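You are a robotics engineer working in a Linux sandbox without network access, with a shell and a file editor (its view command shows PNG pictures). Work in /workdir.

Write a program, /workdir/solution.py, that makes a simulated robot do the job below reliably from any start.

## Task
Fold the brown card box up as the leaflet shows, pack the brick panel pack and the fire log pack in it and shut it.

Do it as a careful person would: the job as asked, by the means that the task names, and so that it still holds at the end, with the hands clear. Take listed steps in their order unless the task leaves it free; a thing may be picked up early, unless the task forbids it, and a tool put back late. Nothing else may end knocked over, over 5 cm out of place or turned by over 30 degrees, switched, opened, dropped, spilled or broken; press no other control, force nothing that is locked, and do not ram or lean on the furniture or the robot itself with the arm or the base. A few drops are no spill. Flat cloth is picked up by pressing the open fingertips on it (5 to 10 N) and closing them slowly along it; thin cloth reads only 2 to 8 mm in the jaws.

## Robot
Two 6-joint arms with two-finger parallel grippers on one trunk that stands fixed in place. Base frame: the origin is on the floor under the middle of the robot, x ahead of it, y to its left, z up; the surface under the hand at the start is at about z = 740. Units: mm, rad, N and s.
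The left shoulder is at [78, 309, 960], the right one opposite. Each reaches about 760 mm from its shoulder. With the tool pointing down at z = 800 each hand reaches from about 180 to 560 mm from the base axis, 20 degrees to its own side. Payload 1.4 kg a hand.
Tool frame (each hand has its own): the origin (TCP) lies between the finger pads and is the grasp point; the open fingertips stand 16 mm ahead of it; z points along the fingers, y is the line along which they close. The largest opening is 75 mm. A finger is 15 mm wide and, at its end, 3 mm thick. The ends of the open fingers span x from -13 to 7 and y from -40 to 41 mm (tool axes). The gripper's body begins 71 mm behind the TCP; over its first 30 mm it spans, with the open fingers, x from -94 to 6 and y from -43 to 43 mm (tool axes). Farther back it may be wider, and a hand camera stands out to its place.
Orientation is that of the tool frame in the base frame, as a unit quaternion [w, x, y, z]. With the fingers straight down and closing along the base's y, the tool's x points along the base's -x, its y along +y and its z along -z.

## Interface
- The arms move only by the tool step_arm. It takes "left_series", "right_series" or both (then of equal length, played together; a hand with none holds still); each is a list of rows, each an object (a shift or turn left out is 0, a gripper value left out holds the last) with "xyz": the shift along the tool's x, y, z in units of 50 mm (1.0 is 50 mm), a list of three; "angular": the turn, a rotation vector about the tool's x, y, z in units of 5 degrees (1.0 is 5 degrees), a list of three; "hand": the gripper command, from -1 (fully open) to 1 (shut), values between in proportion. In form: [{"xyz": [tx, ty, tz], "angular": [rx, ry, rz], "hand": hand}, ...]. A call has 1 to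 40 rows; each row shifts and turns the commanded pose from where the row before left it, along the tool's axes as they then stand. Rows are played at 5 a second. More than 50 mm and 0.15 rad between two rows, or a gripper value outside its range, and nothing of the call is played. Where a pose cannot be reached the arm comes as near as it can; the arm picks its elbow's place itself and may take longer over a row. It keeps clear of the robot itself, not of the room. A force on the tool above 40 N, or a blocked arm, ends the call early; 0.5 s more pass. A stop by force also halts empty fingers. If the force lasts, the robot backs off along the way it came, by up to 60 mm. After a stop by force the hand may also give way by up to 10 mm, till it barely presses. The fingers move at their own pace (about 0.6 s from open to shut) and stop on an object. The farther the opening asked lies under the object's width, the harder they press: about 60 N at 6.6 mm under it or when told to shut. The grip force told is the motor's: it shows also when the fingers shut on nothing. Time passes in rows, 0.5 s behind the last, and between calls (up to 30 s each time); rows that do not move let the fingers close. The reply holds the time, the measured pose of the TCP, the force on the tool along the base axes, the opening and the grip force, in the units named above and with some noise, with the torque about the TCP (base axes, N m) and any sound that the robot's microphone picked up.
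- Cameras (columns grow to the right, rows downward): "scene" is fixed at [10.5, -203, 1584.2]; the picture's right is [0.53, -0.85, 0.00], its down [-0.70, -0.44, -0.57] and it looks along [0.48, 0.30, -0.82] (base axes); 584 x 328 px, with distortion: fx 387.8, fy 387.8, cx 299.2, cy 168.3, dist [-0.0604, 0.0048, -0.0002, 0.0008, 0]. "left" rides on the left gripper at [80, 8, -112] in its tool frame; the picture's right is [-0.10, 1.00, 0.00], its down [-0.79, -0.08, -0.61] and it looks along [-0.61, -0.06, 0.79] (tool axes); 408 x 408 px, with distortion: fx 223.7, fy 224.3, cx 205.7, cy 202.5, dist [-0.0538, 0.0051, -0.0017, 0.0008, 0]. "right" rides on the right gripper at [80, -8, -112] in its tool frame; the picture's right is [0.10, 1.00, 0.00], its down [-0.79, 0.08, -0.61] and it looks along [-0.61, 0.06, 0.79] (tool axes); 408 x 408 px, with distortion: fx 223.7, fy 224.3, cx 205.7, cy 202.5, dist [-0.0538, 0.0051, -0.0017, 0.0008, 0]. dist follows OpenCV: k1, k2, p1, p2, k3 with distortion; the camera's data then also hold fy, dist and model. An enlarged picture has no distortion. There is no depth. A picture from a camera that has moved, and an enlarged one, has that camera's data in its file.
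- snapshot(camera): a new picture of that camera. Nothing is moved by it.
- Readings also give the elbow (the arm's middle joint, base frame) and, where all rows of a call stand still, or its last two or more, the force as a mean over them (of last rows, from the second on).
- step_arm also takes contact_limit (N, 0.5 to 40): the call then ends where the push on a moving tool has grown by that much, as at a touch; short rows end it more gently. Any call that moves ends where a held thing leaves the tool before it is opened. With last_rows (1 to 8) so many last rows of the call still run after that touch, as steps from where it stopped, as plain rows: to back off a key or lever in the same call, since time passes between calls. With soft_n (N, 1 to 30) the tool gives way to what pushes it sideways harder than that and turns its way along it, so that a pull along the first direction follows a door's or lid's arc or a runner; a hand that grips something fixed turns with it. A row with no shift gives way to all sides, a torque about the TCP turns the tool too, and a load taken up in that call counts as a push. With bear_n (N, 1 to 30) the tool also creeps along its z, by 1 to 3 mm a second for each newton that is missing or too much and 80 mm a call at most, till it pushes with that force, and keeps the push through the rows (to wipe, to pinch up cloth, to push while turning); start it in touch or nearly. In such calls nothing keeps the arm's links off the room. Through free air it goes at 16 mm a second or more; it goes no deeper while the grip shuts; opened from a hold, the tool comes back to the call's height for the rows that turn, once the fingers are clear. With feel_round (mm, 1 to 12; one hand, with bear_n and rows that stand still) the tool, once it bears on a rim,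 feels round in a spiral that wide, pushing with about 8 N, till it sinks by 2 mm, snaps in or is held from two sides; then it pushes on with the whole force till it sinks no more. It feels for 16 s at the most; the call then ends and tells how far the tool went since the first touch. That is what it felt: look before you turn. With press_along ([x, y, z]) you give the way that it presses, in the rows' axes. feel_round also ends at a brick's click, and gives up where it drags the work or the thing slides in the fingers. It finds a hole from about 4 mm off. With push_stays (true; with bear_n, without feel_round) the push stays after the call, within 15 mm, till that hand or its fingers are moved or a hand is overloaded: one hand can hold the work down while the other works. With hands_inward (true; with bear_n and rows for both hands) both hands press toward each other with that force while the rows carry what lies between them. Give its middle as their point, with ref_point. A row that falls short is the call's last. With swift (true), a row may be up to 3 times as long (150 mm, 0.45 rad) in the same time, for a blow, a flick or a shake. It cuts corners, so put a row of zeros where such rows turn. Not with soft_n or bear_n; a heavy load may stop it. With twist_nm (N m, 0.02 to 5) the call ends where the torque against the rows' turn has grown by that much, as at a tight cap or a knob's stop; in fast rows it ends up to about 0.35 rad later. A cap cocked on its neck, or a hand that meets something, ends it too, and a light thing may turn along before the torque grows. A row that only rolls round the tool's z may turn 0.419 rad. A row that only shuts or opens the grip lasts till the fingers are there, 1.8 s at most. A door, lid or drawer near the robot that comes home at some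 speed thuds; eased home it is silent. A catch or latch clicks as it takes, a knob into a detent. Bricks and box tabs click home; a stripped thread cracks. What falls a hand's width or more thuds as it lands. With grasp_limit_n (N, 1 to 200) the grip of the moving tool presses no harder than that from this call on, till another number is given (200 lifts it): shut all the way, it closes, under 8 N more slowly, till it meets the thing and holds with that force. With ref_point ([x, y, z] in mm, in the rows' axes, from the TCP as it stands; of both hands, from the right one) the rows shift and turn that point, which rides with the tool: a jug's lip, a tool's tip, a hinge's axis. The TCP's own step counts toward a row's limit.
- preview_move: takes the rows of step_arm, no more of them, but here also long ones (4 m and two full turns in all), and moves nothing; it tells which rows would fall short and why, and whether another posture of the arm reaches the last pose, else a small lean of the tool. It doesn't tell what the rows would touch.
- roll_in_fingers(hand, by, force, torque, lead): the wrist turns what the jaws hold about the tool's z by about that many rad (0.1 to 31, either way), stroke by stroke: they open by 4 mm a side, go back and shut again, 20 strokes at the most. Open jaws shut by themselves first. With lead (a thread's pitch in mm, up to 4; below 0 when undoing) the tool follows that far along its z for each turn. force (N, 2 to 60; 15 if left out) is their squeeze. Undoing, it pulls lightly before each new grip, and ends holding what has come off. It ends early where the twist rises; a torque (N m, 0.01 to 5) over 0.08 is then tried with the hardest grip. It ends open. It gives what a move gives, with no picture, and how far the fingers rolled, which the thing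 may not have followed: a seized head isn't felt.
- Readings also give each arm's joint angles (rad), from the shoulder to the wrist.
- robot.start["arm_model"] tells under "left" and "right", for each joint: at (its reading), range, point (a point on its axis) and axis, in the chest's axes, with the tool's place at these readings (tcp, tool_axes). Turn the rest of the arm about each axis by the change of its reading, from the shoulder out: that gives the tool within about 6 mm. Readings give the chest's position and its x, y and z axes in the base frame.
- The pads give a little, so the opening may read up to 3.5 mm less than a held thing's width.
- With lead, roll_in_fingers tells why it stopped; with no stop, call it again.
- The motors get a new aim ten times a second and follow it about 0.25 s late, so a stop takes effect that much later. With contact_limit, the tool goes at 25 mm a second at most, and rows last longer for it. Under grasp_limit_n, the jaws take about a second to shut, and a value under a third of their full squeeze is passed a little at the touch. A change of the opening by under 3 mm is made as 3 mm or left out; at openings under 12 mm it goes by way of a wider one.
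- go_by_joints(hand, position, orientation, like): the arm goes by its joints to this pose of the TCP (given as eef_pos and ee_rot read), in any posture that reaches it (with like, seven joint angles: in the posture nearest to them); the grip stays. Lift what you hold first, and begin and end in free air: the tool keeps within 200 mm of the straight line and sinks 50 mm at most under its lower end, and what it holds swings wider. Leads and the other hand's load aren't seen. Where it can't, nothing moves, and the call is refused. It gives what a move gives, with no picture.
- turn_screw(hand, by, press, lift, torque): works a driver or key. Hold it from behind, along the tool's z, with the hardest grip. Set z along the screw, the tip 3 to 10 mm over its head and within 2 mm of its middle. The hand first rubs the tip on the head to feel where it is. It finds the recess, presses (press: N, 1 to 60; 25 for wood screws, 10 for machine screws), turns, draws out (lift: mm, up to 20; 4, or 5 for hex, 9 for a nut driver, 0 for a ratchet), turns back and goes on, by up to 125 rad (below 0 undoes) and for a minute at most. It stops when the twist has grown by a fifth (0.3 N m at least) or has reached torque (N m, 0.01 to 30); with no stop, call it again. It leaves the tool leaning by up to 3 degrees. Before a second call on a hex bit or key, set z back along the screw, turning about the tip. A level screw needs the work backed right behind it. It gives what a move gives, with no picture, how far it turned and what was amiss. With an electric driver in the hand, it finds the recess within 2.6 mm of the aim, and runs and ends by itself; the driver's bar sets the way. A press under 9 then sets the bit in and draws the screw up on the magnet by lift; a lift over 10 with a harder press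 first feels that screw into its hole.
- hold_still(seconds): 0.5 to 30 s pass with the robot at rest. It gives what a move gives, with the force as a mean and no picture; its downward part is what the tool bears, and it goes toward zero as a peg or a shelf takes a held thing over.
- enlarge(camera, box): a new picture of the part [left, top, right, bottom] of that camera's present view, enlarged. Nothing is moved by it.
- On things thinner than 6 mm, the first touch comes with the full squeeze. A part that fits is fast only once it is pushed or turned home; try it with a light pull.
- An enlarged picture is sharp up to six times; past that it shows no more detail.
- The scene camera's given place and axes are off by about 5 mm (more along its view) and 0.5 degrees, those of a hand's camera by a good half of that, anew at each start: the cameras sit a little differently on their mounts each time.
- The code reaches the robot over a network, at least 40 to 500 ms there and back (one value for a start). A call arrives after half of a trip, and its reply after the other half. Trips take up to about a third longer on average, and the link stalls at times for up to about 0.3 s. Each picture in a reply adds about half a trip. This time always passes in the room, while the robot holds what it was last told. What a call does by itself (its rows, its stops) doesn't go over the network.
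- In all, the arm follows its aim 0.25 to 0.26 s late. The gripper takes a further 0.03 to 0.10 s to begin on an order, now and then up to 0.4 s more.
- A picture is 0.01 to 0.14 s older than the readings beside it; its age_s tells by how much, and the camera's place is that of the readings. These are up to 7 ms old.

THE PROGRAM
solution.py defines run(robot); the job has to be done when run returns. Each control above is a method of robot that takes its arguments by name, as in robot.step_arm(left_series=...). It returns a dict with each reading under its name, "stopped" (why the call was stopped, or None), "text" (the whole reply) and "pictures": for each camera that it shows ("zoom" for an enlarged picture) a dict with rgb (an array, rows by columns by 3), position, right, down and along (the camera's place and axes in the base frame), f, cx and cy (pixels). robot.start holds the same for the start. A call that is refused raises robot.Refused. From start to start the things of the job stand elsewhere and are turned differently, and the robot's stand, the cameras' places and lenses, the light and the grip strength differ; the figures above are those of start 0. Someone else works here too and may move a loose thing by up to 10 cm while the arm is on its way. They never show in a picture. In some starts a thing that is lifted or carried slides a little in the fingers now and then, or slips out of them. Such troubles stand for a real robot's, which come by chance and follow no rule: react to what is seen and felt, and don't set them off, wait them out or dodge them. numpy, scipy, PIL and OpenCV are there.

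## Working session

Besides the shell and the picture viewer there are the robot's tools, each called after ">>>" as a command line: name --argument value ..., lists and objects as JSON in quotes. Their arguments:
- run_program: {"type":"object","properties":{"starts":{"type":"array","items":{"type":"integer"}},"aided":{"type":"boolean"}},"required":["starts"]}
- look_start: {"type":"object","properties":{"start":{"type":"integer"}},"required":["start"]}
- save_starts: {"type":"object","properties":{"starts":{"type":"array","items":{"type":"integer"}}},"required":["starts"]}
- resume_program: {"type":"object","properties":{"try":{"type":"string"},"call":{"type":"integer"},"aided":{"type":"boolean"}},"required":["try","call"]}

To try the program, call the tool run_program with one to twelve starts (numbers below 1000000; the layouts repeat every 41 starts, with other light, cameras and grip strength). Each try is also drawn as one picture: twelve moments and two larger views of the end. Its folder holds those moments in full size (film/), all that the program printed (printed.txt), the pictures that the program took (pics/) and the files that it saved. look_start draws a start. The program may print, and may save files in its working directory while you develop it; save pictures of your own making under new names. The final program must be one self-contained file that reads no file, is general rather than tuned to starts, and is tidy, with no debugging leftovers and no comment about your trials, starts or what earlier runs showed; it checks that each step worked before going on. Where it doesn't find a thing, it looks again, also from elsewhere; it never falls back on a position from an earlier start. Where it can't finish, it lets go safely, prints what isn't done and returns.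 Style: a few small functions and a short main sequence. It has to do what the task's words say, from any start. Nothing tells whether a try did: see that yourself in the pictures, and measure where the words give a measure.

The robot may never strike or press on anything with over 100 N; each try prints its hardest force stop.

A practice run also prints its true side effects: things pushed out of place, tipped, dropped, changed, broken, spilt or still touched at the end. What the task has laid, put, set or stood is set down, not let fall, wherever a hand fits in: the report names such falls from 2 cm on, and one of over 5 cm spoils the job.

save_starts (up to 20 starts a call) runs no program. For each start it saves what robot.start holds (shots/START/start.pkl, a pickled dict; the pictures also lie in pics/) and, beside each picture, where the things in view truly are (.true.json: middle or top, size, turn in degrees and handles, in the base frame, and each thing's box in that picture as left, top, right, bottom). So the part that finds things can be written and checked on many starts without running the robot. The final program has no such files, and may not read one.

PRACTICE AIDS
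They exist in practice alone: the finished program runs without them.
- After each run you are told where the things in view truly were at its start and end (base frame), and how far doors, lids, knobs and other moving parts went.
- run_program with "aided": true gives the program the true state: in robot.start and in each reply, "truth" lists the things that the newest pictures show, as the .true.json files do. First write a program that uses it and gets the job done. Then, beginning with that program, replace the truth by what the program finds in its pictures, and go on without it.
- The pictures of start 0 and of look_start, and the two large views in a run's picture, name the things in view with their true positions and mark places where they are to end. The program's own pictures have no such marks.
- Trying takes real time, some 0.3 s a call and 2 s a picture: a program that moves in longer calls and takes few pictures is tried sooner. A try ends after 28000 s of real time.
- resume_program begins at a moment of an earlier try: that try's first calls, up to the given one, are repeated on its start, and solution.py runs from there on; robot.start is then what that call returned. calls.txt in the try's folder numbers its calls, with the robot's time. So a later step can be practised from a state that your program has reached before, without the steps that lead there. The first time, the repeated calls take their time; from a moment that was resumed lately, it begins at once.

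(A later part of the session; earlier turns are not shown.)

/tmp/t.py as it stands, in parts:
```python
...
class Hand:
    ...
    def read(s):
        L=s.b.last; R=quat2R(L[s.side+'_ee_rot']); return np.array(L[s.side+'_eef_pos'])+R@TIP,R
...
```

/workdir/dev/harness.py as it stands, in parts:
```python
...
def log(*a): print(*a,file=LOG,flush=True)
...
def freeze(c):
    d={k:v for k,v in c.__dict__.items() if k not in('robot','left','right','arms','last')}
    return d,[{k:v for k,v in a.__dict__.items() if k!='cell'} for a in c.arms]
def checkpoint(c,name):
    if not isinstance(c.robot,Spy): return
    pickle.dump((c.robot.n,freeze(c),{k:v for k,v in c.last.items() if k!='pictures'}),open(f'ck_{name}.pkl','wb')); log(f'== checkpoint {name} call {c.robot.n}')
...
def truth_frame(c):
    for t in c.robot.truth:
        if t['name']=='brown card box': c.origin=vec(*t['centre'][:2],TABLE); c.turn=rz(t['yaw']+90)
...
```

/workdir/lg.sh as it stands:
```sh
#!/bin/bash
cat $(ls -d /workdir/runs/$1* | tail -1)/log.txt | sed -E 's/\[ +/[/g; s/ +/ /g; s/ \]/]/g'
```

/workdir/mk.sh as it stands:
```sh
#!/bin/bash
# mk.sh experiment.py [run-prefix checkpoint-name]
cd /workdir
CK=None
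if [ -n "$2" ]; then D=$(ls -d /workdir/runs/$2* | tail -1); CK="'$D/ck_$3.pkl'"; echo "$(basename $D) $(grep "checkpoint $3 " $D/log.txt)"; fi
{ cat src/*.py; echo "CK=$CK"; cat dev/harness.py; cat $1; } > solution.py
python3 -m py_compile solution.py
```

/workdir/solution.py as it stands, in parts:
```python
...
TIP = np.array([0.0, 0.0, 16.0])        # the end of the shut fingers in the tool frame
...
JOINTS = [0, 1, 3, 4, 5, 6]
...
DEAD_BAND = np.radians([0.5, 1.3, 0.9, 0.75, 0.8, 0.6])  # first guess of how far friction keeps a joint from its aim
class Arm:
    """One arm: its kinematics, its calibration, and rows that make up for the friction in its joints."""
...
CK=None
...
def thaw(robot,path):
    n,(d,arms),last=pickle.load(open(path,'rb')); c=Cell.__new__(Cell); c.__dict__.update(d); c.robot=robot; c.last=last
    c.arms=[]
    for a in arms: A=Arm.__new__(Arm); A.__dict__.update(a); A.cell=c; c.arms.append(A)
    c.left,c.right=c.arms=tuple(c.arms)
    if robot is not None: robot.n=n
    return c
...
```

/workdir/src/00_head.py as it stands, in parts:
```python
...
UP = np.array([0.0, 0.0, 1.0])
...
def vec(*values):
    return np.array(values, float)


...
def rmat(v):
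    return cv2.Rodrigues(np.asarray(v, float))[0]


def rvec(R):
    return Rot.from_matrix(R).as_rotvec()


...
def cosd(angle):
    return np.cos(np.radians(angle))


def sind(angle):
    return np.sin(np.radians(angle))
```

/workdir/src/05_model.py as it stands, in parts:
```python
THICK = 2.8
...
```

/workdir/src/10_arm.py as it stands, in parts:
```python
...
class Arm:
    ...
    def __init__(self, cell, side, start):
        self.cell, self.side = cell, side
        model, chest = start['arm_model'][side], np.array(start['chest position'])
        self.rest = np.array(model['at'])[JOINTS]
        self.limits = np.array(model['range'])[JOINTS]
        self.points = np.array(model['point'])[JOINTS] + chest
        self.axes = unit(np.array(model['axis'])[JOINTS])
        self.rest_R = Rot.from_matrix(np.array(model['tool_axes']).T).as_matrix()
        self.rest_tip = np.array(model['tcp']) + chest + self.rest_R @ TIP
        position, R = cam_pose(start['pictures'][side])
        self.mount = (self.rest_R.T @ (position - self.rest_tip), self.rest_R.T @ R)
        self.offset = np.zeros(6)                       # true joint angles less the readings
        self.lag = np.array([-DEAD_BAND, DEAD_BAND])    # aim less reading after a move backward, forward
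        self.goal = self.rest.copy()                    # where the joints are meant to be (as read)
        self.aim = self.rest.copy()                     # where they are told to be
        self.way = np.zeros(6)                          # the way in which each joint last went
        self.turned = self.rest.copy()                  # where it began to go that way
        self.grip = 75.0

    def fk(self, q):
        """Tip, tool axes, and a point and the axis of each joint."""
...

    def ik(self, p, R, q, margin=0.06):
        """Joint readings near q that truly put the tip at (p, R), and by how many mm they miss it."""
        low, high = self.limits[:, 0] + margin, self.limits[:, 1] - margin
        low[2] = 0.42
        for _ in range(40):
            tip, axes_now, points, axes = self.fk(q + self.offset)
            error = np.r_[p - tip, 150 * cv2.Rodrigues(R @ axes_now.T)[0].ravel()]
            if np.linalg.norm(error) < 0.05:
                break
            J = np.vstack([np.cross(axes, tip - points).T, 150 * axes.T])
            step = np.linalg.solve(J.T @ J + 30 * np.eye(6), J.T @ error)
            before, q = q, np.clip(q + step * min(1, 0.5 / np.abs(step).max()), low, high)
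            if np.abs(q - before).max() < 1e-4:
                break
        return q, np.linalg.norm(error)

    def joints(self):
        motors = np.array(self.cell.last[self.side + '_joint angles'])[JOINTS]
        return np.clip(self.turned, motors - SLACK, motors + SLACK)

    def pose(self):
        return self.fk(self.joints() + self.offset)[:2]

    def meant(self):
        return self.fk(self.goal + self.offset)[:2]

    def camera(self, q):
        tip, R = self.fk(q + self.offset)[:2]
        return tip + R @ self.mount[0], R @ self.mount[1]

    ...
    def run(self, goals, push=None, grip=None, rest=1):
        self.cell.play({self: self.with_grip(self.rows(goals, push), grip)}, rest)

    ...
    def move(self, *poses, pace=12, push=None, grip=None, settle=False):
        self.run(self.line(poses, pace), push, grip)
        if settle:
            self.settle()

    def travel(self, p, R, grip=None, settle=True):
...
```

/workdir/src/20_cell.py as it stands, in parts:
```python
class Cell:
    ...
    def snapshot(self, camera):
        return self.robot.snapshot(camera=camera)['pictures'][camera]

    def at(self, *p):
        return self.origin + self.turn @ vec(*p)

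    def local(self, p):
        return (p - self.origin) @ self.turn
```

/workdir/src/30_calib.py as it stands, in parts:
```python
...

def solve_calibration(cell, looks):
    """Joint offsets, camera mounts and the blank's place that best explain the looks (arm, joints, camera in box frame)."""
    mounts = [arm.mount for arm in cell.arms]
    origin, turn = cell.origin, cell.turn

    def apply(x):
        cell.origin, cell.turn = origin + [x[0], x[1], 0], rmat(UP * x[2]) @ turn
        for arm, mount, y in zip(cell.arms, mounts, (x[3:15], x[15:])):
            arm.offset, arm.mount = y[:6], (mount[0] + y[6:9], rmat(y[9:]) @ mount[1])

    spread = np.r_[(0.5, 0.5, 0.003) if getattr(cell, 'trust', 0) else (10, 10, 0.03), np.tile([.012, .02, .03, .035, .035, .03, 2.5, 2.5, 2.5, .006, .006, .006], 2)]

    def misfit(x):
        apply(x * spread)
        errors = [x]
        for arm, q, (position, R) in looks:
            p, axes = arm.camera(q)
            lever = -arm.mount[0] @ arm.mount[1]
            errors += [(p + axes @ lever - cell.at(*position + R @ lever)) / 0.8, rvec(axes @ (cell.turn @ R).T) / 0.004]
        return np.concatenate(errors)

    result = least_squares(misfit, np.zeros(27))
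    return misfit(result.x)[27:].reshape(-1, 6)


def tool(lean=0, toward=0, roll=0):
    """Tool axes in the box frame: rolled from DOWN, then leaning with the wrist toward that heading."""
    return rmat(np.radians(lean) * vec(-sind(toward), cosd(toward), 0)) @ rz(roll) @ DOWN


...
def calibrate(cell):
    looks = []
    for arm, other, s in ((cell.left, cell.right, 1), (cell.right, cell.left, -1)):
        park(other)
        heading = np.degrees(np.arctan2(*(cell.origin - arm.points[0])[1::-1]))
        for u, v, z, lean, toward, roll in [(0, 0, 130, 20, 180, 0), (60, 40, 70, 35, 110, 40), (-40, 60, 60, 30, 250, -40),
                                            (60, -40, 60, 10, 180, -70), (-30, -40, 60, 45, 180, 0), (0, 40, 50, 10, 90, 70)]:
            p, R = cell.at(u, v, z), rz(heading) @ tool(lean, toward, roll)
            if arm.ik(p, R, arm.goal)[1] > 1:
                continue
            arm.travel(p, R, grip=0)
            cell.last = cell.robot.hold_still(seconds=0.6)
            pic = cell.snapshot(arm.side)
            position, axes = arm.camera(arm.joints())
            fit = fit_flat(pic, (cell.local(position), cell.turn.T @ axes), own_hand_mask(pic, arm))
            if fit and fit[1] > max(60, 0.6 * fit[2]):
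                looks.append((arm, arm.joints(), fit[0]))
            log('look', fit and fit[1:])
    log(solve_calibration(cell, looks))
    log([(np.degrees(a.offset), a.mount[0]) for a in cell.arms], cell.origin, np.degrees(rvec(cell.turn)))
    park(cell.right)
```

```bash
cd /workdir && python3 - <<'E'
import re
s=open('src/10_arm.py').read()
s=s.replace("""        self.offset = np.zeros(6)                       # true joint angles less the readings
""","""        self.offset = np.zeros(6)                       # true joint angles less the readings
        self.base = (np.zeros(3), np.eye(3))            # how the arm's foot is truly shifted and tilted
""")
s=s.replace('''    def ik(self, p, R, q, margin=0.06):''','''    def truly(self, q):
        """What fk gives, for the arm as it truly stands at these readings."""
        sag = vec(0, 0.007 * np.sin(q[1]), 0, 0.013 * np.sin(q[1:4].sum()) * np.sin(q[4]), 0, 0)
        tip, R, points, axes = self.fk(q + self.offset + sag)
        foot, (shift, tilt) = self.points[0], self.base
        return foot + shift + tilt @ (tip - foot), tilt @ R, foot + shift + (points - foot) @ tilt.T, axes @ tilt.T

    def ik(self, p, R, q, margin=0.06):''')
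s=s.replace("self.fk(q + self.offset)","self.truly(q)").replace("self.fk(self.joints() + self.offset)","self.truly(self.joints())").replace("self.fk(self.goal + self.offset)","self.truly(self.goal)")
s=s.replace("self.truly(q + sag)","XX")
open('src/10_arm.py','w').write(s)
s=open('src/30_calib.py').read()
a=s.index('def solve_calibration'); b=s.index('def tool(')
s=s[:a]+'''def solve_calibration(cell, looks):
    """Joint offsets, camera mounts and arm feet that best explain the looks (arm, joints, camera in the box frame)."""
    mounts = [arm.mount for arm in cell.arms]
    origin, turn = cell.origin, cell.turn
    spread = np.r_[(0.3, 0.3, 0.002) if getattr(cell, 'trust', 0) else (30, 30, 0.1),
                   np.tile([.015, .02, .03, .035, .035, .03, 2, 2, 2, .005, .005, .005, 6, 6, 6, .01, .01], 2)]

    def misfit(x):
        y = x * spread
        cell.origin, cell.turn = origin + [y[0], y[1], 0], rmat(UP * y[2]) @ turn
        for arm, mount, z in zip(cell.arms, mounts, y[3:].reshape(2, -1)):
            arm.offset, arm.mount, arm.base = z[:6], (mount[0] + z[6:9], rmat(z[9:12]) @ mount[1]), (z[12:15], rmat([*z[15:], 0]))
        errors = [x]
        for arm, q, (position, R) in looks:
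            p, axes = arm.camera(q)
            lever = -arm.mount[0] @ arm.mount[1]
            errors += [(p + axes @ lever - cell.at(*position + R @ lever)) / 0.6, rvec(axes @ (cell.turn @ R).T) / 0.004]
        return np.concatenate(errors)

    result = least_squares(misfit, np.zeros(len(spread)))
    return misfit(result.x)[len(spread):].reshape(-1, 6)


'''+s[b:]
s=s.replace("    log(solve_calibration(cell, looks))\n    log([(np.degrees(a.offset), a.mount[0]) for a in cell.arms], cell.origin, np.degrees(rvec(cell.turn)))\n","    res = solve_calibration(cell, looks)\n    cell.looks = looks\n    log('calib rms', res.std(0), [(np.degrees(a.offset), a.mount[0], a.base[0]) for a in cell.arms], cell.origin, np.degrees(rvec(cell.turn)))\n")
s=s.replace("            log('look', fit and fit[1:])\n","")
open('src/30_calib.py','w').write(s)
E
grep -n "offset" src/10_arm.py
cat > dev/e7.py <<'E'
def hold(c,arm,u,v,R,force=6,z=THICK):
    arm.travel(c.at(u,v,60),c.turn@R,grip=0,settle=False)
    arm.move((c.at(u,v,z+6),None),settle=True)
    arm.move((c.at(u,v,z),None),pace=3)
    arm.run([arm.goal],push=-UP*force)
def experiment(c):
    truth_frame(c); c.trust=1; c.robot.verbose=False
    calibrate(c); c.robot.verbose=True
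    hold(c,c.left,0,35,tool(20,90,-30),12)
    checkpoint(c,'hold')
    A=c.right
    for lean,grip,N in ((15,30,6),(30,20,6),(10,0,6)):
        log('--',lean,grip,N)
        R=c.turn@tool(lean,-90,0); off=R@vec(0,grip/2 if grip else -3,0)+UP*(3 if grip else 6)*sind(lean)
        P=lambda v,z:c.at(0,v,z)+off
        try:
            c.robot.verbose=False
            A.travel(P(-138,50),R,grip=grip,settle=False)
            A.move((P(-136,6),None),settle=True)
            c.robot.verbose=True
            A.move((P(-136,0),None),pace=3,push=-UP*2)
            A.move((P(-127.3,0),None),pace=3,push=-UP*2)
            A.run([A.goal],push=c.turn@vec(0,N,-1)); c.snapshot('right')
            for a in (4,8,12,18,25,35,50,70):
                A.move((P(-76.5-51*cosd(a),51*sind(a)),None),pace=3,push=c.turn@vec(0,N*cosd(a),-N*sind(a)))
                if np.linalg.norm(A.pose()[0]-A.meant()[0])>12: break
            c.snapshot('right')
            A.move((A.meant()[0]+UP*30,None),(P(-138,70),None))
        except Failed as e: log(e)
E
./mk.sh dev/e7.py
```

```text
23:        self.offset = np.zeros(6)                       # true joint angles less the readings
45:        tip, R, points, axes = self.fk(q + self.offset + sag)
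```

>>> run_program --starts '[0]' --aided true

```text
start 0: the program ran to its end; ended at 114 s after 67 calls; force stops 0; side effects: order box is still touched; picture: runs/009_start0/film.png
truly, at the start (base frame, mm): brown card box middle [400.0, 26.0, 741.0], turned -66.0 degrees; brick panel pack middle [437.0, -188.0, 748.0], turned -82.0 degrees; brown card box inside top [402.0, 27.0, 743.0], turned -66.0 degrees; fire log pack middle [567.0, -209.0, 748.0], turned -74.0 degrees; brass tie rod middle [555.0, -309.0, 836.0], turned 90.0 degrees; brown card box right front ear middle [359.0, -103.0, 741.0], turned to -0.0 degrees (shut 90.0, open 0.0); brown card box right side middle [441.0, -67.0, 741.0], turned to -0.0 degrees (shut 90.0, open 0.0); stair tread middle [532.0, -420.0, 773.0], turned 96.0 degrees; brown card box inner wall middle [265.0, -32.0, 741.0], turned to -0.0 degrees (shut 90.0, open 0.0); brown card box wall top middle [292.0, -21.0, 741.0], turned to -0.0 degrees (shut 90.0, open 0.0); stair tread middle [653.0, -307.0, 773.0], turned 84.0 degrees; brown card box front wall middle [318.0, -10.0, 741.0], turned to -0.0 degrees (shut 90.0, open 0.0); brown card box right back ear middle [523.0, -31.0, 741.0], turned to 0.0 degrees (shut 90.0, open 0.0); brown card box left back ear middle [441.0, 156.0, 741.0], turned to 0.0 degrees (shut 90.0, open 0.0); brown card box left lid wing middle [526.0, 181.0, 741.0], turned to 0.0 degrees (shut 90.0, open 0.0); brown card box back wall middle [483.0, 62.0, 741.0], turned to -0.0 degrees (shut 90.0, open 0.0)
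truly, at the end (base frame, mm): brown card box middle [400.0, 26.0, 741.0], turned -66.0 degrees; brick panel pack middle [437.0, -188.0, 748.0], turned -82.0 degrees; brown card box inside top [402.0, 27.0, 743.0], turned -66.0 degrees; fire log pack middle [567.0, -209.0, 748.0], turned -74.0 degrees; brown card box left side middle [359.0, 120.0, 741.0], turned to 0.0 degrees (shut 90.0, open 0.0); brown card box back wall middle [483.0, 62.0, 741.0], turned to 0.0 degrees (shut 90.0, open 0.0); brown card box front wall middle [318.0, -10.0, 741.0], turned to -0.0 degrees (shut 90.0, open 0.0); brown card box left back ear middle [441.0, 156.0, 741.0], turned to 0.0 degrees (shut 90.0, open 0.0); brown card box left front ear middle [277.0, 84.0, 741.0], turned to -0.0 degrees (shut 90.0, open 0.0); brown card box wall top middle [292.0, -21.0, 742.0], turned to -0.0 degrees (shut 90.0, open 0.0); brown card box right side middle [441.0, -67.0, 741.0], turned to 0.0 degrees (shut 90.0, open 0.0); brown card box inner wall middle [265.0, -32.0, 742.0], turned to -0.0 degrees (shut 90.0, open 0.0); brown card box right back ear middle [523.0, -31.0, 741.0], turned to 0.0 degrees (shut 90.0, open 0.0); brown card box right front ear middle [359.0, -103.0, 742.0], turned to -0.0 degrees (shut 90.0, open 0.0); brown card box lid middle [560.0, 96.0, 741.0], turned to -0.0 degrees (shut 90.0, open 0.0); brown card box left lid wing middle [526.0, 181.0, 741.0], turned to 0.0 degrees (shut 90.0, open 0.0)
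truly, parts that move: brown card box right front ear turns from 90 (shut) to 0 (open) degrees: -0 at the start, -0 to -0 on the way, -0 at the end; brown card box right side turns from 90 (shut) to 0 (open) degrees: -0 at the start, -0 to -0 on the way, 0 at the end; brown card box inner wall turns from 90 (shut) to 0 (open) degrees: -0 at the start, -0 to -0 on the way, -0 at the end; brown card box wall top turns from 90 (shut) to 0 (open) degrees: -0 at the start, -0 to -0 on the way, -0 at the end; brown card box front wall turns from 90 (shut) to 0 (open) degrees: -0 at the start, -0 to -0 on the way, -0 at the end; brown card box right back ear turns from 90 (shut) to 0 (open) degrees: 0 at the start, 0 to 0 on the way, 0 at the end; brown card box left back ear turns from 90 (shut) to 0 (open) degrees: 0 at the start, 0 to 0 on the way, 0 at the end; brown card box left lid wing turns from 90 (shut) to 0 (open) degrees: 0 at the start, 0 to 0 on the way, 0 at the end
```

```bash
cd /workdir && ./lg.sh | cut -c1-400
```

```text
calib rms [0.9 0.5 0.8 0.6 0.6 0.7] [(array([-0.2, -0. , 0.6, 2.5, 1.4, 1.5]), array([78.3, 7.4, -127.9]), array([11.4, -3.8, 0.7])), (array([0.2, 0.6, -0.5, -1. , 0.1, 0.1]), array([80.5, -8. , -127.4]), array([-1.9, -3. , -0.2]))] [400. 26. 740.] [0. 0. 24.]
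#63 108s L[-1.7 37.2 58.4] e[-1.7 2.2 -1.6] box(400,26,741;24) 
#64 110s L[-2.7 37. 7.6] e[-2.7 2. -1.2] box(400,26,741;24) 
#65 112s L[0.7 35.1 8.2] e[0.7 0.1 -0.6] box(400,26,741;24) 
#66 113s L[1.8 34.1 5.1] e[1.8 -0.9 2.3] box(400,26,741;24) 
#67 114s L[1.3 34.5 3.2] e[1.3 -0.5 0.4] box(400,26,741;24) 
Traceback (most recent call last):
 File "solution.py", line 500, in run
 try: experiment(c)
 ~~~~~~~~~~^^^
 File "solution.py", line 513, in experiment
 checkpoint(c,'hold')
 ~~~~~~~~~~^^^^^^^^^^
 File "solution.py", line 487, in checkpoint
 pickle.dump((c.robot.n,freeze(c),{k:v for k,v in c.last.items() if k!='pictures'}),open(f'ck_{name}.pkl','wb')); log(f'== checkpoint {name} call {c.robot.n}')
 ~~~~~~~~~~~^^^^^^^^^^^^^^^^^^^^^^^^^^^^^^^^^^^^^^^^^^^^^^^^^^^^^^^^^^^^^^^^^^^^^^^^^^^^^^^^^^^^^^^^^^^^^^^^^^^^
_pickle.PicklingError: Can't pickle <class '<run_path>.Arm'>: import of module '<run_path>' failed
```

```bash
cd /workdir && sed -i "s/('robot','left','right','arms','last')/('robot','left','right','arms','last','looks')/" dev/harness.py && ./mk.sh dev/e7.py
```

```text
(no output)
```

>>> run_program --starts '[0]' --aided true

```text
start 0: the program ran to its end; ended at 170 s after 110 calls; force stops 0; side effects: order box is still touched; picture: runs/010_start0/film.png
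truly, at the start (base frame, mm): brown card box middle [400.0, 26.0, 741.0], turned -66.0 degrees; brick panel pack middle [437.0, -188.0, 748.0], turned -82.0 degrees; brown card box inside top [402.0, 27.0, 743.0], turned -66.0 degrees; fire log pack middle [567.0, -209.0, 748.0], turned -74.0 degrees; brass tie rod middle [555.0, -309.0, 836.0], turned 90.0 degrees; brown card box right front ear middle [359.0, -103.0, 741.0], turned to -0.0 degrees (shut 90.0, open 0.0); brown card box right side middle [441.0, -67.0, 741.0], turned to -0.0 degrees (shut 90.0, open 0.0); stair tread middle [532.0, -420.0, 773.0], turned 96.0 degrees; brown card box inner wall middle [265.0, -32.0, 741.0], turned to -0.0 degrees (shut 90.0, open 0.0); brown card box wall top middle [292.0, -21.0, 741.0], turned to -0.0 degrees (shut 90.0, open 0.0); stair tread middle [653.0, -307.0, 773.0], turned 84.0 degrees; brown card box front wall middle [318.0, -10.0, 741.0], turned to -0.0 degrees (shut 90.0, open 0.0); brown card box right back ear middle [523.0, -31.0, 741.0], turned to 0.0 degrees (shut 90.0, open 0.0); brown card box left back ear middle [441.0, 156.0, 741.0], turned to 0.0 degrees (shut 90.0, open 0.0); brown card box left lid wing middle [526.0, 181.0, 741.0], turned to 0.0 degrees (shut 90.0, open 0.0); brown card box back wall middle [483.0, 62.0, 741.0], turned to -0.0 degrees (shut 90.0, open 0.0)
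truly, at the end (base frame, mm): brown card box middle [400.0, 27.0, 741.0], turned -66.0 degrees; brick panel pack middle [437.0, -188.0, 748.0], turned -82.0 degrees; brown card box inside top [401.0, 27.0, 743.0], turned -66.0 degrees; fire log pack middle [567.0, -209.0, 748.0], turned -74.0 degrees; brown card box left side middle [359.0, 120.0, 742.0], turned to 0.0 degrees (shut 90.0, open 0.0); brown card box right side middle [441.0, -67.0, 742.0], turned to 0.1 degrees (shut 90.0, open 0.0); brown card box back wall middle [482.0, 63.0, 742.0], turned to 0.0 degrees (shut 90.0, open 0.0); brown card box front wall middle [318.0, -9.0, 742.0], turned to 0.0 degrees (shut 90.0, open 0.0); brown card box left back ear middle [441.0, 156.0, 742.0], turned to 0.0 degrees (shut 90.0, open 0.0); brown card box left front ear middle [276.0, 84.0, 742.0], turned to 0.0 degrees (shut 90.0, open 0.0); brown card box wall top middle [291.0, -21.0, 742.0], turned to -0.0 degrees (shut 90.0, open 0.0); brown card box right front ear middle [358.0, -103.0, 742.0], turned to 0.0 degrees (shut 90.0, open 0.0); brown card box right back ear middle [523.0, -31.0, 742.0], turned to 0.0 degrees (shut 90.0, open 0.0); brown card box inner wall middle [265.0, -32.0, 742.0], turned to -0.0 degrees (shut 90.0, open 0.0); brown card box lid middle [559.0, 97.0, 742.0], turned to -0.0 degrees (shut 90.0, open 0.0); brown card box left lid wing middle [526.0, 181.0, 742.0], turned to 0.0 degrees (shut 90.0, open 0.0)
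truly, parts that move: brown card box right front ear turns from 90 (shut) to 0 (open) degrees: -0 at the start, -0 to -0 on the way, 0 at the end; brown card box right side turns from 90 (shut) to 0 (open) degrees: -0 at the start, -0 to 8.3 on the way, 0.1 at the end; brown card box inner wall turns from 90 (shut) to 0 (open) degrees: -0 at the start, -0 to -0 on the way, -0 at the end; brown card box wall top turns from 90 (shut) to 0 (open) degrees: -0 at the start, -0 to -0 on the way, -0 at the end; brown card box front wall turns from 90 (shut) to 0 (open) degrees: -0 at the start, -0 to -0 on the way, 0 at the end; brown card box right back ear turns from 90 (shut) to 0 (open) degrees: 0 at the start, 0 to 0 on the way, 0 at the end; brown card box left back ear turns from 90 (shut) to 0 (open) degrees: 0 at the start, 0 to 0 on the way, 0 at the end; brown card box left lid wing turns from 90 (shut) to 0 (open) degrees: 0 at the start, 0 to 0 on the way, 0 at the end
```

```bash
cd /workdir && ./lg.sh | cut -c1-400
```

```text
calib rms [0.9 0.8 1.1 0.6 0.6 0.7] [(array([-0.1, -0.5, 0.6, 3. , 1.6, 1.7]), array([78.2, 7.9, -128.7]), array([12.6, -3.8, -2.9])), (array([0.5, 0.3, -0. , -1.2, 0.4, 0.3]), array([79.7, -8.4, -125.3]), array([-0.6, -4. , 0.4]))] [400. 26. 740.] [0. 0. 24.]
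#59 104s L[1. 34. 58.6] e[1. -1. -1.4] box(400,26,741;24) 
#60 106s L[-2. 36. 5.8] e[-2. 1. -3.] box(400,26,741;24) 
#61 107s L[0.7 33.3 11.2] e[0.7 -1.7 2.4] box(400,26,741;24) 
#62 108s L[2.5 33.5 10.4] e[2.5 -1.5 1.6] box(400,26,741;24) 
#63 109s L[-1.9 38.2 6.9] e[-1.9 3.2 -1.9] box(400,26,741;24) 
#64 111s L[1.9 34. 10.5] e[1.9 -1. 1.7] box(400,26,741;24) 
#65 112s L[-0.3 34.7 4.4] e[-0.3 -0.3 1.6] box(400,26,741;24) 
#66 113s L[-0.2 35.5 2.2] e[-0.2 0.4 -0.6] box(400,26,741;24) 
== checkpoint hold call 66
-- 15 30 6
#72 124s R[-0.4 -121.1 2.3] e[-0.3 0.4 -2.4] w29.7 box(400,26,741;24) 
#73 125s R[0.2 -119.5 3.7] e[0.2 -6.7 -1.] w30.1 box(400,26,741;24) 
#74 126s R[0.4 -110.7 4.4] e[0.4 2.2 -0.3] w30.4 box(400,26,741;24) 
 #75 pic12 right box(400,26,741;24) 
#76 128s R[0.7 -110.6 6.9] e[0.7 2.3 -1.4] w30.4 box(400,26,741;24) RS=2 
#77 129s R[1. -110.6 6.8] e[1. 1.9 -5.] w30.4 box(400,26,741;24) RS=3 
#78 130s R[-0.1 -110.6 7.5] e[-0.1 1.3 -7.8] w30.4 box(400,26,741;24) RS=4 
#79 132s R[0.1 -110.9 9.8] e[0.2 -0.4 -10.7] w30.4 box(400,26,741;24) RS=6 
#80 133s R[0. -110.8 11.8] e[0. -2.6 -14.4] w30.4 box(400,27,741;24) RS=8 
 #81 pic13 right box(400,27,741;24) RS=8
#82 135s R[2.6 -120.7 73.7] e[2.6 2.8 -1.] w30.1 box(400,27,741;24) 
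-- 30 20 6
#85 140s R[0.4 -127. 4.6] e[0.4 0.3 -1.9] w19.9 box(400,26,741;24) 
#86 141s R[0.8 -125.8 5.5] e[0.8 -7.2 -1.] w19.9 box(400,26,741;24) 
#87 142s R[1.5 -117.7 5.6] e[1.5 0.9 -1.] w20.3 box(400,26,741;24) 
 #88 pic14 right box(400,26,741;24) 
#89 144s R[1.7 -117.6 6.5] e[1.7 1.1 -3.6] w20.3 box(400,27,741;24) 
#90 145s R[1.2 -117.6 6.6] e[1.2 0.8 -7.] w20.3 box(400,27,741;24) RS=1 
#91 146s R[-3.8 -86.8 18.] e[-3.8 30.9 0.9] w19.9 box(400,27,741;24) RS=1 
 #92 pic15 right box(400,27,741;24) RS=1
#93 148s R[2.1 -128.7 74.9] e[2.1 0.6 -1.6] w19.9 box(400,27,741;24) RS=1 
-- 10 0 6
#100 158s R[1.8 -139.6 -1.7] e[1.8 -0.7 -2.2] box(400,26,741;24) RS=1 
#101 160s R[2.1 -139. -0.5] e[2.1 -8.7 -1.1] box(400,26,741;24) RS=1 
#102 161s R[2. -127.1 -0.2] e[2. 3.1 -0.7] box(400,27,741;24) 
 #103 pic16 right box(400,27,741;24) 
#104 162s R[1.2 -127.1 0.4] e[1.2 3.2 -3.6] box(400,27,741;24) 
#105 164s R[1.5 -127.1 0.6] e[1.5 2.9 -7.] box(400,27,741;24) RS=1 
#106 165s R[1.2 -127. 2.1] e[1.2 2.3 -9.1] box(400,27,741;24) RS=2 
#107 166s R[0.9 -126.9 5.4] e[0.9 1.1 -10.9] box(400,27,741;24) RS=6 
#108 168s R[0.7 -126.8 7.8] e[0.7 -1.1 -14.3] box(400,27,741;24) RS=6 
 #109 pic17 right box(400,27,741;24) 
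#110 170s R[0.8 -140.6 68.3] e[0.8 0.4 -2.2] box(400,27,741;24) 
```

```bash
cd /workdir && cat > dev/e8.py <<'E'
def experiment(c):
    A=c.right
    for lean,grip,N in ((15,30,7),):
        log('--',lean,grip,N)
        R=c.turn@tool(lean,-90,0); off=R@vec(0,grip/2 if grip else -3,0)+UP*(3 if grip else 6)*sind(lean)
        P=lambda v,z:c.at(0,v,z)+off
        try:
            c.robot.verbose=False
            A.travel(P(-138,50),R,grip=grip,settle=False)
            A.move((P(-136,6),None),settle=True)
            c.robot.verbose=2
            A.move((P(-136,0),None),pace=3,push=-UP*2)
            A.move((P(-127.3,0),None),pace=3,push=-UP*2)
            A.run([A.goal],push=c.turn@vec(0,N,-1)); p0=A.pose()[0]
            z0=c.local(p0-off)[2]
            for i in range(22):
                p=c.local(A.pose()[0]-p0)+vec(0,-127.3,0); a=np.degrees(np.arctan2(p[2],-76.5-p[1])); r=np.hypot(p[2],-76.5-p[1])
                if r<40: break
                Ft=min(0.7*(i+1),9)
                A.move((p0+c.turn@vec(0,50.8-51*cosd(a+2),51*sind(a+2)),None),pace=6,push=c.turn@(vec(0,N*cosd(a),-N*sind(a))+Ft*vec(0,sind(a),cosd(a))))
                log('     a=%.1f r=%.1f Ft=%.1f'%(a,r,Ft))
                if a>70: break
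            c.snapshot('right')
            A.move((A.meant()[0]+UP*30,None),(P(-138,70),None))
        except Failed as e: log(e)
E
./mk.sh dev/e8.py 010 hold
```

```text
010_start0 == checkpoint hold call 66
```

>>> resume_program --try "010_start0" --call 66 --aided true

```text
start 0: the program ran to its end; ended at 156 s after 32 calls; force stops 0; side effects: order box is still touched; picture: runs/011_start0/film.png
truly, at the start (base frame, mm): brown card box middle [400.0, 26.0, 741.0], turned -66.0 degrees; brick panel pack middle [437.0, -188.0, 748.0], turned -82.0 degrees; brown card box inside top [402.0, 27.0, 743.0], turned -66.0 degrees; fire log pack middle [567.0, -209.0, 748.0], turned -74.0 degrees; brass tie rod middle [555.0, -309.0, 836.0], turned 90.0 degrees; brown card box right front ear middle [359.0, -103.0, 741.0], turned to -0.0 degrees (shut 90.0, open 0.0); brown card box right side middle [441.0, -67.0, 741.0], turned to -0.0 degrees (shut 90.0, open 0.0); stair tread middle [532.0, -420.0, 773.0], turned 96.0 degrees; brown card box inner wall middle [265.0, -32.0, 741.0], turned to -0.0 degrees (shut 90.0, open 0.0); brown card box wall top middle [292.0, -21.0, 741.0], turned to -0.0 degrees (shut 90.0, open 0.0); stair tread middle [653.0, -307.0, 773.0], turned 84.0 degrees; brown card box front wall middle [318.0, -10.0, 741.0], turned to -0.0 degrees (shut 90.0, open 0.0); brown card box right back ear middle [523.0, -31.0, 741.0], turned to 0.0 degrees (shut 90.0, open 0.0); brown card box left back ear middle [441.0, 156.0, 741.0], turned to 0.0 degrees (shut 90.0, open 0.0); brown card box left lid wing middle [526.0, 181.0, 741.0], turned to 0.0 degrees (shut 90.0, open 0.0); brown card box back wall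 middle [483.0, 62.0, 741.0], turned to -0.0 degrees (shut 90.0, open 0.0)
truly, at the end (base frame, mm): brown card box middle [400.0, 27.0, 741.0], turned -66.0 degrees; brick panel pack middle [437.0, -188.0, 748.0], turned -82.0 degrees; brown card box inside top [402.0, 27.0, 743.0], turned -66.0 degrees; fire log pack middle [567.0, -209.0, 748.0], turned -74.0 degrees; brown card box left side middle [359.0, 120.0, 742.0], turned to 0.0 degrees (shut 90.0, open 0.0); brown card box right side middle [441.0, -67.0, 742.0], turned to 0.0 degrees (shut 90.0, open 0.0); brown card box back wall middle [482.0, 63.0, 741.0], turned to 0.0 degrees (shut 90.0, open 0.0); brown card box front wall middle [318.0, -9.0, 742.0], turned to 0.0 degrees (shut 90.0, open 0.0); brown card box left back ear middle [441.0, 156.0, 742.0], turned to 0.0 degrees (shut 90.0, open 0.0); brown card box left front ear middle [277.0, 84.0, 742.0], turned to -0.0 degrees (shut 90.0, open 0.0); brown card box wall top middle [291.0, -21.0, 742.0], turned to -0.0 degrees (shut 90.0, open 0.0); brown card box right back ear middle [523.0, -31.0, 742.0], turned to 0.0 degrees (shut 90.0, open 0.0); brown card box right front ear middle [359.0, -103.0, 742.0], turned to 0.0 degrees (shut 90.0, open 0.0); brown card box inner wall middle [265.0, -32.0, 742.0], turned to -0.0 degrees (shut 90.0, open 0.0); brown card box lid middle [560.0, 97.0, 742.0], turned to -0.0 degrees (shut 90.0, open 0.0); brown card box left lid wing middle [526.0, 181.0, 742.0], turned to 0.0 degrees (shut 90.0, open 0.0)
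truly, parts that move: brown card box right front ear turns from 90 (shut) to 0 (open) degrees: -0 at the start, -0 to -0 on the way, 0 at the end; brown card box right side turns from 90 (shut) to 0 (open) degrees: -0 at the start, -0 to -0 on the way, 0 at the end; brown card box inner wall turns from 90 (shut) to 0 (open) degrees: -0 at the start, -0 to -0 on the way, -0 at the end; brown card box wall top turns from 90 (shut) to 0 (open) degrees: -0 at the start, -0 to -0 on the way, -0 at the end; brown card box front wall turns from 90 (shut) to 0 (open) degrees: -0 at the start, -0 to -0 on the way, 0 at the end; brown card box right back ear turns from 90 (shut) to 0 (open) degrees: 0 at the start, 0 to 0 on the way, 0 at the end; brown card box left back ear turns from 90 (shut) to 0 (open) degrees: 0 at the start, 0 to 0 on the way, 0 at the end; brown card box left lid wing turns from 90 (shut) to 0 (open) degrees: 0 at the start, 0 to 0 on the way, 0 at the end
```

```bash
cd /workdir && ./lg.sh | cut -c1-400
```

```text
-- 15 30 7
#72 124s R[-1.5 -121.6 2.5] e[-1.5 -0.1 -2.1] w30.1 F[-0.5 -1.1 6.3] lag[0.6 2.1 0.6 -1.4 -0. 0.6] box(400,26,741;24) 
#73 125s R[-1.1 -120.7 3.5] e[-1.1 -7.9 -1.2] w30.1 F[2.2 -3. 0.6] lag[1.1 -1. 0.8 -1.8 -1.1 1.] box(400,26,741;24) 
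#74 126s R[-0.3 -111.2 4.1] e[-0.3 1.6 -0.6] w30.4 F[6.7 -7.8 -1.2] lag[2.5 -1.2 0.2 -0.9 -7.5 2.1] box(400,26,741;24) 
#75 130s R[1.2 -108.1 -0.2] e[1.5 -52. 46.5] w30.8 F[-10. -10.7 13.7] lag[3.8 4.8 -0.5 -8.3 -8. 2.9] box(400,26,741;24) 
 a=-96.8 r=745.2 Ft=0.7
#76 131s R[1.2 -108.7 -0.5] e[1.5 -52.7 46.3] w30.8 F[-6. -10.3 14.6] lag[3.5 4.8 -0.5 -8.2 -7.8 2.5] box(400,26,741;24) 
 a=-97.0 r=749.8 Ft=1.4
#77 132s R[1.2 -109. -1.1] e[1.5 -53.1 45.6] w30.4 F[-9.3 -9.6 13.9] lag[3.3 4.6 -0.2 -8.3 -7.2 2.3] box(400,26,741;24) 
 a=-96.9 r=750.0 Ft=2.1
#78 133s R[1.2 -109.5 -1.2] e[1.5 -53.5 45.5] w30.4 F[-9. -8.9 14.8] lag[3. 4.7 -0.1 -8.2 -6.7 2.1] box(400,26,741;24) 
 a=-96.9 r=750.6 Ft=2.8
#79 134s R[1.2 -109.9 -1.3] e[1.5 -53.9 45.5] w30.4 F[-9.3 -8.7 13.5] lag[2.8 4.7 -0.1 -8.1 -6.1 1.9] box(400,26,741;24) 
 a=-96.9 r=750.7 Ft=3.5
#80 135s R[1.9 -109.9 -0.9] e[2.2 -53.8 45.9] w30.4 F[-10.2 -7.2 14.7] lag[2.6 4.8 0.1 -8. -5.4 1.8] box(400,26,741;24) 
 a=-96.8 r=750.7 Ft=4.2
#81 136s R[1.9 -110.3 -1.2] e[2.2 -54.2 45.6] w30.4 F[-9.4 -8. 15.2] lag[2.4 4.4 0.8 -8.4 -4.8 1.6] box(400,27,741;24) 
 a=-96.8 r=750.3 Ft=4.9
#82 137s R[1.9 -110.6 -1.2] e[2.2 -54.5 45.5] w30.4 F[-5. -6.2 15.1] lag[2.1 4.5 0.8 -8.3 -4.2 1.4] box(400,27,741;24) 
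 a=-96.8 r=750.5 Ft=5.6
#83 138s R[1.2 -110.8 -1.6] e[1.5 -54.7 45.2] w30.4 F[-5.4 -5.5 14.6] lag[1.9 4.5 0.8 -8.4 -3.5 1.2] box(400,27,741;24) 
 a=-96.8 r=750.6 Ft=6.3
#84 139s R[1.2 -111.2 -1.7] e[1.5 -55. 45.1] w30.1 F[-7.6 -4.6 15.7] lag[1.7 4.5 0.9 -8.3 -2.9 1.] box(400,27,741;24) 
 a=-96.8 r=750.9 Ft=7.0
#85 140s R[1.2 -111.2 -1.7] e[1.5 -55. 45.1] w30.1 F[-4.3 -4. 15.6] lag[1.5 4.5 0.9 -8.2 -2.2 0.8] box(400,27,741;24) 
 a=-96.7 r=750.9 Ft=7.7
#86 141s R[1.4 -112.4 -1.7] e[1.7 -56.3 45.1] w30.1 F[-8.7 -3.9 15.] lag[1.4 4.6 1. -8. -1.6 0.7] box(400,27,741;24) 
 a=-96.7 r=750.9 Ft=8.4
#87 142s R[1.4 -112.4 -1.7] e[1.7 -56.2 45.1] w30.1 F[-3.4 -2.7 16.3] lag[1.2 4.6 1. -8. -1. 0.5] box(400,27,741;24) 
 a=-96.6 r=750.8 Ft=9.0
#88 143s R[1.4 -112.8 -1.7] e[1.7 -56.5 45.] w30.1 F[-3.3 -3.2 16.8] lag[1.2 4.6 1. -8. -1.1 0.5] box(400,27,741;24) 
 a=-96.6 r=750.8 Ft=9.0
#89 144s R[1.4 -112.8 -1.7] e[1.7 -56.5 45.] w30.1 F[-4.2 -3.1 15.9] lag[1.2 4.6 1. -8. -1.1 0.5] box(400,27,741;24) 
 a=-96.6 r=750.8 Ft=9.0
#90 146s R[1.4 -112.8 -1.7] e[1.7 -56.5 45.] w30.1 F[-3.5 -2.8 16.1] lag[1.2 4.6 1. -8. -1.1 0.5] box(400,27,741;24) 
 a=-96.6 r=750.8 Ft=9.0
#91 147s R[1.4 -112.8 -1.7] e[1.7 -56.5 45.] w30.1 F[-3.3 -3.2 14.8] lag[1.2 4.6 1. -8. -1.1 0.5] box(400,27,741;24) 
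 a=-96.6 r=750.8 Ft=9.0
#92 148s R[1.4 -112.8 -1.7] e[1.7 -56.5 45.] w30.1 F[-3.7 -2.7 15.9] lag[1.2 4.6 1. -8. -1.1 0.5] box(400,27,741;24) 
 a=-96.6 r=750.8 Ft=9.0
#93 149s R[1.3 -111.9 -1.8] e[1.6 -55.6 45.] w30.1 F[-3.6 -3.1 15.3] lag[1.1 4.6 1. -8. -1.1 0.5] box(400,27,741;24) 
 a=-96.6 r=750.8 Ft=9.0
#94 150s R[1.3 -111.9 -1.8] e[1.6 -55.6 45.] w30.1 F[-6.2 -3.5 15.6] lag[1.1 4.6 1. -8. -1.1 0.5] box(400,27,741;24) 
 a=-96.7 r=750.9 Ft=9.0
#95 151s R[1.9 -111.9 -1.4] e[2.2 -55.6 45.4] w30.1 F[-7.1 -2.5 15.6] lag[1.1 4.6 1.1 -8. -1.1 0.5] box(400,27,741;24) 
 a=-96.7 r=750.9 Ft=9.0
#96 152s R[1.9 -111.9 -1.4] e[2.2 -55.6 45.4] w30.1 F[-7. -2.2 15.3] lag[1.1 4.6 1.1 -8. -1.1 0.5] box(400,27,741;24) 
 a=-96.7 r=750.5 Ft=9.0
 #97 pic1 right box(400,27,741;24) 
#98 156s R[2.4 -123.1 77.1] e[2.4 0.4 2.5] w30.1 F[-1.3 0.1 -1.6] lag[-0.5 -1.9 -0.3 0.2 -0.8 -0.8] box(400,27,741;24) 
```

```bash
cd /workdir && cat > dev/fake.py <<'E'
class Fake:
    class Refused(Exception): pass
    def __init__(s,start,cell=None):
        s.start=start; s.r={k:v for k,v in (cell.last if cell else start).items() if k!='pictures'}; s.r['text']=''; s.r['stopped']=None
        s.arms={k:Arm(None,k,start) for k in('left','right')}
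        s.aim={k:(getattr(cell,k).aim.copy() if cell else a.rest.copy()) for k,a in s.arms.items()}
        for a in s.arms.values(): a.truly=a.fk
    def step_arm(s,**kw):
        r=dict(s.r)
        for k,a in s.arms.items():
            rows=kw.get(k+'_series') or []
            assert len(rows)<=40
            q=np.array(r[k+'_joint angles'])
            for row in rows:
                p,R=a.fk(s.aim[k])[:2]; p=p-R@TIP; d=np.array(row.get('xyz',[0,0,0]))*50; w=np.radians(np.array(row.get('angular',[0,0,0]))*5)
                assert np.linalg.norm(d)<=50 and np.linalg.norm(w)<=0.15,(d,w)
                p,R=p+R@d,R@rmat(w); s.aim[k],m=a.ik(p+R@TIP,R,s.aim[k],0)
                if m>1: log('FAKE miss',k,m)
                q[JOINTS]=np.clip(q[JOINTS],s.aim[k]-DEAD_BAND,s.aim[k]+DEAD_BAND)
                if 'hand' in row: r[k+'_gripper_width']=round((1-row['hand'])*37.5,1)
            r[k+'_joint angles']=list(q)
        r['time']+=0.5+0.2*max(len(kw.get(k+'_series') or []) for k in s.arms); s.r=r
        return r
    def hold_still(s,**kw): return s.r
    def snapshot(s,camera): return dict(s.r,pictures={camera:s.start['pictures'][camera]})
    def enlarge(s,camera,box): return dict(s.r,pictures={'zoom':s.start['pictures'][camera]})
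import json,glob,re
_n=int(re.search(r'start(\d+)',CK).group(1)) if CK else int(os.environ.get('S',0))
_st=pickle.load(open(f'/workdir/shots/{_n}/start.pkl','rb'))
_t=json.load(open(glob.glob(f'/workdir/shots/{_n}/pics/*scene*.true.json')[0])); _st['truth']=_t if isinstance(_t,list) else _t['things']
os.chdir('/tmp'); run(Fake(_st,thaw(None,CK) if CK else None))
E
cat > dry.sh <<'E'
#!/bin/bash
cd /workdir; cat solution.py dev/fake.py > /tmp/dry_$$.py; python3 /tmp/dry_$$.py | sed -E 's/\[ +/[/g; s/ +/ /g; s/ \]/]/g'; rm /tmp/dry_$$.py
E
chmod +x dry.sh
sed -i 's/p=c.local(A.pose()\[0\]-p0)+vec/p=(A.pose()[0]-p0)@c.turn+vec/' dev/e8.py && ./mk.sh dev/e8.py 010 hold && ./dry.sh | tail -8 | cut -c1-200
```

```text
010_start0 == checkpoint hold call 66
-- 15 30 7
#71 122s R[-1.2 -121.7 -1.4] e[-1.2 -0.2 -6.1] w30.0 F[2.6 -0.7 1.7] lag[0.7 1.4 0.8 -0.7 -0.4 0.6] box(400,26,741;24) 
#72 123s R[-1.1 -113.1 -1.] e[-1.1 -0.3 -5.7] w30.0 F[2.6 -0.7 1.7] lag[0.7 -1.2 0.8 -0.7 -0.4 0.7] box(400,26,741;24) 
#73 124s R[-3.2 -74. 8.7] e[-3.2 38.8 4.] w30.0 F[2.6 -0.7 1.7] lag[0.7 -1.2 0.6 -0.5 -0.9 0.7] box(400,26,741;24) 
#74 126s R[-4.3 -33.8 21.4] e[-1.1 40.4 10.9] w30.0 F[2.6 -0.7 1.7] lag[0.7 -1.2 0.7 -0.7 -0.9 0.7] box(400,26,741;24) 
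 a=0.0 r=50.8 Ft=0.7
 #75 pic1 right box(400,26,741;24) 
#76 128s R[-0.2 -116.4 75.9] e[-0.2 7.1 1.3] w30.0 F[2.6 -0.7 1.7] lag[-0.7 -1.2 -1.2 1. 0.7 -0.7] box(400,26,741;24) 
```

>>> resume_program --try "010_start0" --call 66 --aided true

```text
start 0: the program ran to its end; ended at 133 s after 14 calls; force stops 0; side effects: order box is still touched; picture: runs/012_start0/film.png
truly, at the start (base frame, mm): brown card box middle [400.0, 26.0, 741.0], turned -66.0 degrees; brick panel pack middle [437.0, -188.0, 748.0], turned -82.0 degrees; brown card box inside top [402.0, 27.0, 743.0], turned -66.0 degrees; fire log pack middle [567.0, -209.0, 748.0], turned -74.0 degrees; brass tie rod middle [555.0, -309.0, 836.0], turned 90.0 degrees; brown card box right front ear middle [359.0, -103.0, 741.0], turned to -0.0 degrees (shut 90.0, open 0.0); brown card box right side middle [441.0, -67.0, 741.0], turned to -0.0 degrees (shut 90.0, open 0.0); stair tread middle [532.0, -420.0, 773.0], turned 96.0 degrees; brown card box inner wall middle [265.0, -32.0, 741.0], turned to -0.0 degrees (shut 90.0, open 0.0); brown card box wall top middle [292.0, -21.0, 741.0], turned to -0.0 degrees (shut 90.0, open 0.0); stair tread middle [653.0, -307.0, 773.0], turned 84.0 degrees; brown card box front wall middle [318.0, -10.0, 741.0], turned to -0.0 degrees (shut 90.0, open 0.0); brown card box right back ear middle [523.0, -31.0, 741.0], turned to 0.0 degrees (shut 90.0, open 0.0); brown card box left back ear middle [441.0, 156.0, 741.0], turned to 0.0 degrees (shut 90.0, open 0.0); brown card box left lid wing middle [526.0, 181.0, 741.0], turned to 0.0 degrees (shut 90.0, open 0.0); brown card box back wall middle [483.0, 62.0, 741.0], turned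 to -0.0 degrees (shut 90.0, open 0.0)
truly, at the end (base frame, mm): brown card box middle [400.0, 26.0, 741.0], turned -66.0 degrees; brick panel pack middle [437.0, -188.0, 748.0], turned -82.0 degrees; brown card box inside top [402.0, 27.0, 743.0], turned -66.0 degrees; fire log pack middle [567.0, -209.0, 748.0], turned -74.0 degrees; brown card box left side middle [359.0, 120.0, 742.0], turned to 0.0 degrees (shut 90.0, open 0.0); brown card box right side middle [441.0, -67.0, 742.0], turned to 0.0 degrees (shut 90.0, open 0.0); brown card box back wall middle [482.0, 62.0, 741.0], turned to 0.0 degrees (shut 90.0, open 0.0); brown card box front wall middle [318.0, -10.0, 742.0], turned to 0.0 degrees (shut 90.0, open 0.0); brown card box left back ear middle [441.0, 156.0, 742.0], turned to 0.0 degrees (shut 90.0, open 0.0); brown card box left front ear middle [277.0, 84.0, 742.0], turned to 0.0 degrees (shut 90.0, open 0.0); brown card box wall top middle [291.0, -21.0, 742.0], turned to -0.0 degrees (shut 90.0, open 0.0); brown card box right front ear middle [359.0, -103.0, 742.0], turned to 0.0 degrees (shut 90.0, open 0.0); brown card box right back ear middle [523.0, -31.0, 742.0], turned to 0.0 degrees (shut 90.0, open 0.0); brown card box inner wall middle [265.0, -33.0, 742.0], turned to -0.0 degrees (shut 90.0, open 0.0); brown card box lid middle [560.0, 96.0, 742.0], turned to -0.0 degrees (shut 90.0, open 0.0); brown card box left lid wing middle [526.0, 181.0, 742.0], turned to 0.0 degrees (shut 90.0, open 0.0)
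truly, parts that move: brown card box right front ear turns from 90 (shut) to 0 (open) degrees: -0 at the start, -0 to -0 on the way, 0 at the end; brown card box right side turns from 90 (shut) to 0 (open) degrees: -0 at the start, -0 to 10.8 on the way, 0 at the end; brown card box inner wall turns from 90 (shut) to 0 (open) degrees: -0 at the start, -0 to -0 on the way, -0 at the end; brown card box wall top turns from 90 (shut) to 0 (open) degrees: -0 at the start, -0 to -0 on the way, -0 at the end; brown card box front wall turns from 90 (shut) to 0 (open) degrees: -0 at the start, -0 to -0 on the way, 0 at the end; brown card box right back ear turns from 90 (shut) to 0 (open) degrees: 0 at the start, 0 to 0 on the way, 0 at the end; brown card box left back ear turns from 90 (shut) to 0 (open) degrees: 0 at the start, 0 to 0 on the way, 0 at the end; brown card box left lid wing turns from 90 (shut) to 0 (open) degrees: 0 at the start, 0 to 0 on the way, 0 at the end
```

```bash
cd /workdir && ./lg.sh | cut -c1-400 | sed 's/box(400,2.,741;24)//'
```

```text
-- 15 30 7
#71 122s R[-2.1 -121.7 2.4] e[-2.1 -0.2 -2.3] w29.7 F[-5.9 -0.4 4.9] lag[0.6 2.3 0.1 -1. -0. 0.7]  
#72 124s R[-1.2 -120.6 3.2] e[-1.2 -7.8 -1.4] w30.1 F[1.8 -3.2 0.7] lag[1.3 -0.8 0.3 -1.3 -0.6 1.1]  
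#73 125s R[-0.8 -110.9 4.5] e[-0.8 1.9 -0.1] w30.4 F[3. -6.7 -1.8] lag[2.6 -1. 0.1 -0.9 -7.2 2.3]  
#74 126s R[-1.6 -110.6 4.8] e[-0.7 0.5 -1.6] w30.4 F[3.5 -7.7 -1.8] lag[2.8 -2. 0.3 -0.7 -7.6 2.6]  
 a=0.0 r=50.8 Ft=0.7
#75 127s R[-1.3 -110.3 9.5] e[-0.4 0.7 2.9] w30.4 F[7.4 -7.9 -2.8] lag[2.8 -1.4 -0.2 1.1 -7.7 2.4]  RS=5 
 a=0.3 r=50.5 Ft=1.4
#76 128s R[-0.8 -109.9 12.5] e[0. 0.8 1.2] w30.4 F[-0.2 -8.6 -3.1] lag[2.8 -1.7 -1.8 1.2 -7.9 2.5]  RS=8 
 a=5.6 r=50.5 Ft=2.1
#77 129s R[-0.9 -108.9 15.1] e[-0. 1.2 0.7] w30.4 F[-0.6 -8.6 -3.7] lag[2.8 -1.9 -1.8 1.3 -8.2 2.7]  RS=11 
 a=9.2 r=50.4 Ft=2.8
#78 130s R[-2.3 -61.6 32.3] e[-1.5 47.9 15.2] w30.1 F[-0.3 0.1 -2.3] lag[-0.1 -1.5 -0.9 0.7 -1.3 0.8]  
 a=12.2 r=49.9 Ft=3.5
 #79 pic1 right  
#80 133s R[0.4 -119.3 75.4] e[0.4 4.2 0.7] w30.1 F[-1.3 0.7 -1.9] lag[-0.5 -1.7 -0.9 0.6 0.5 -0.5]  
```

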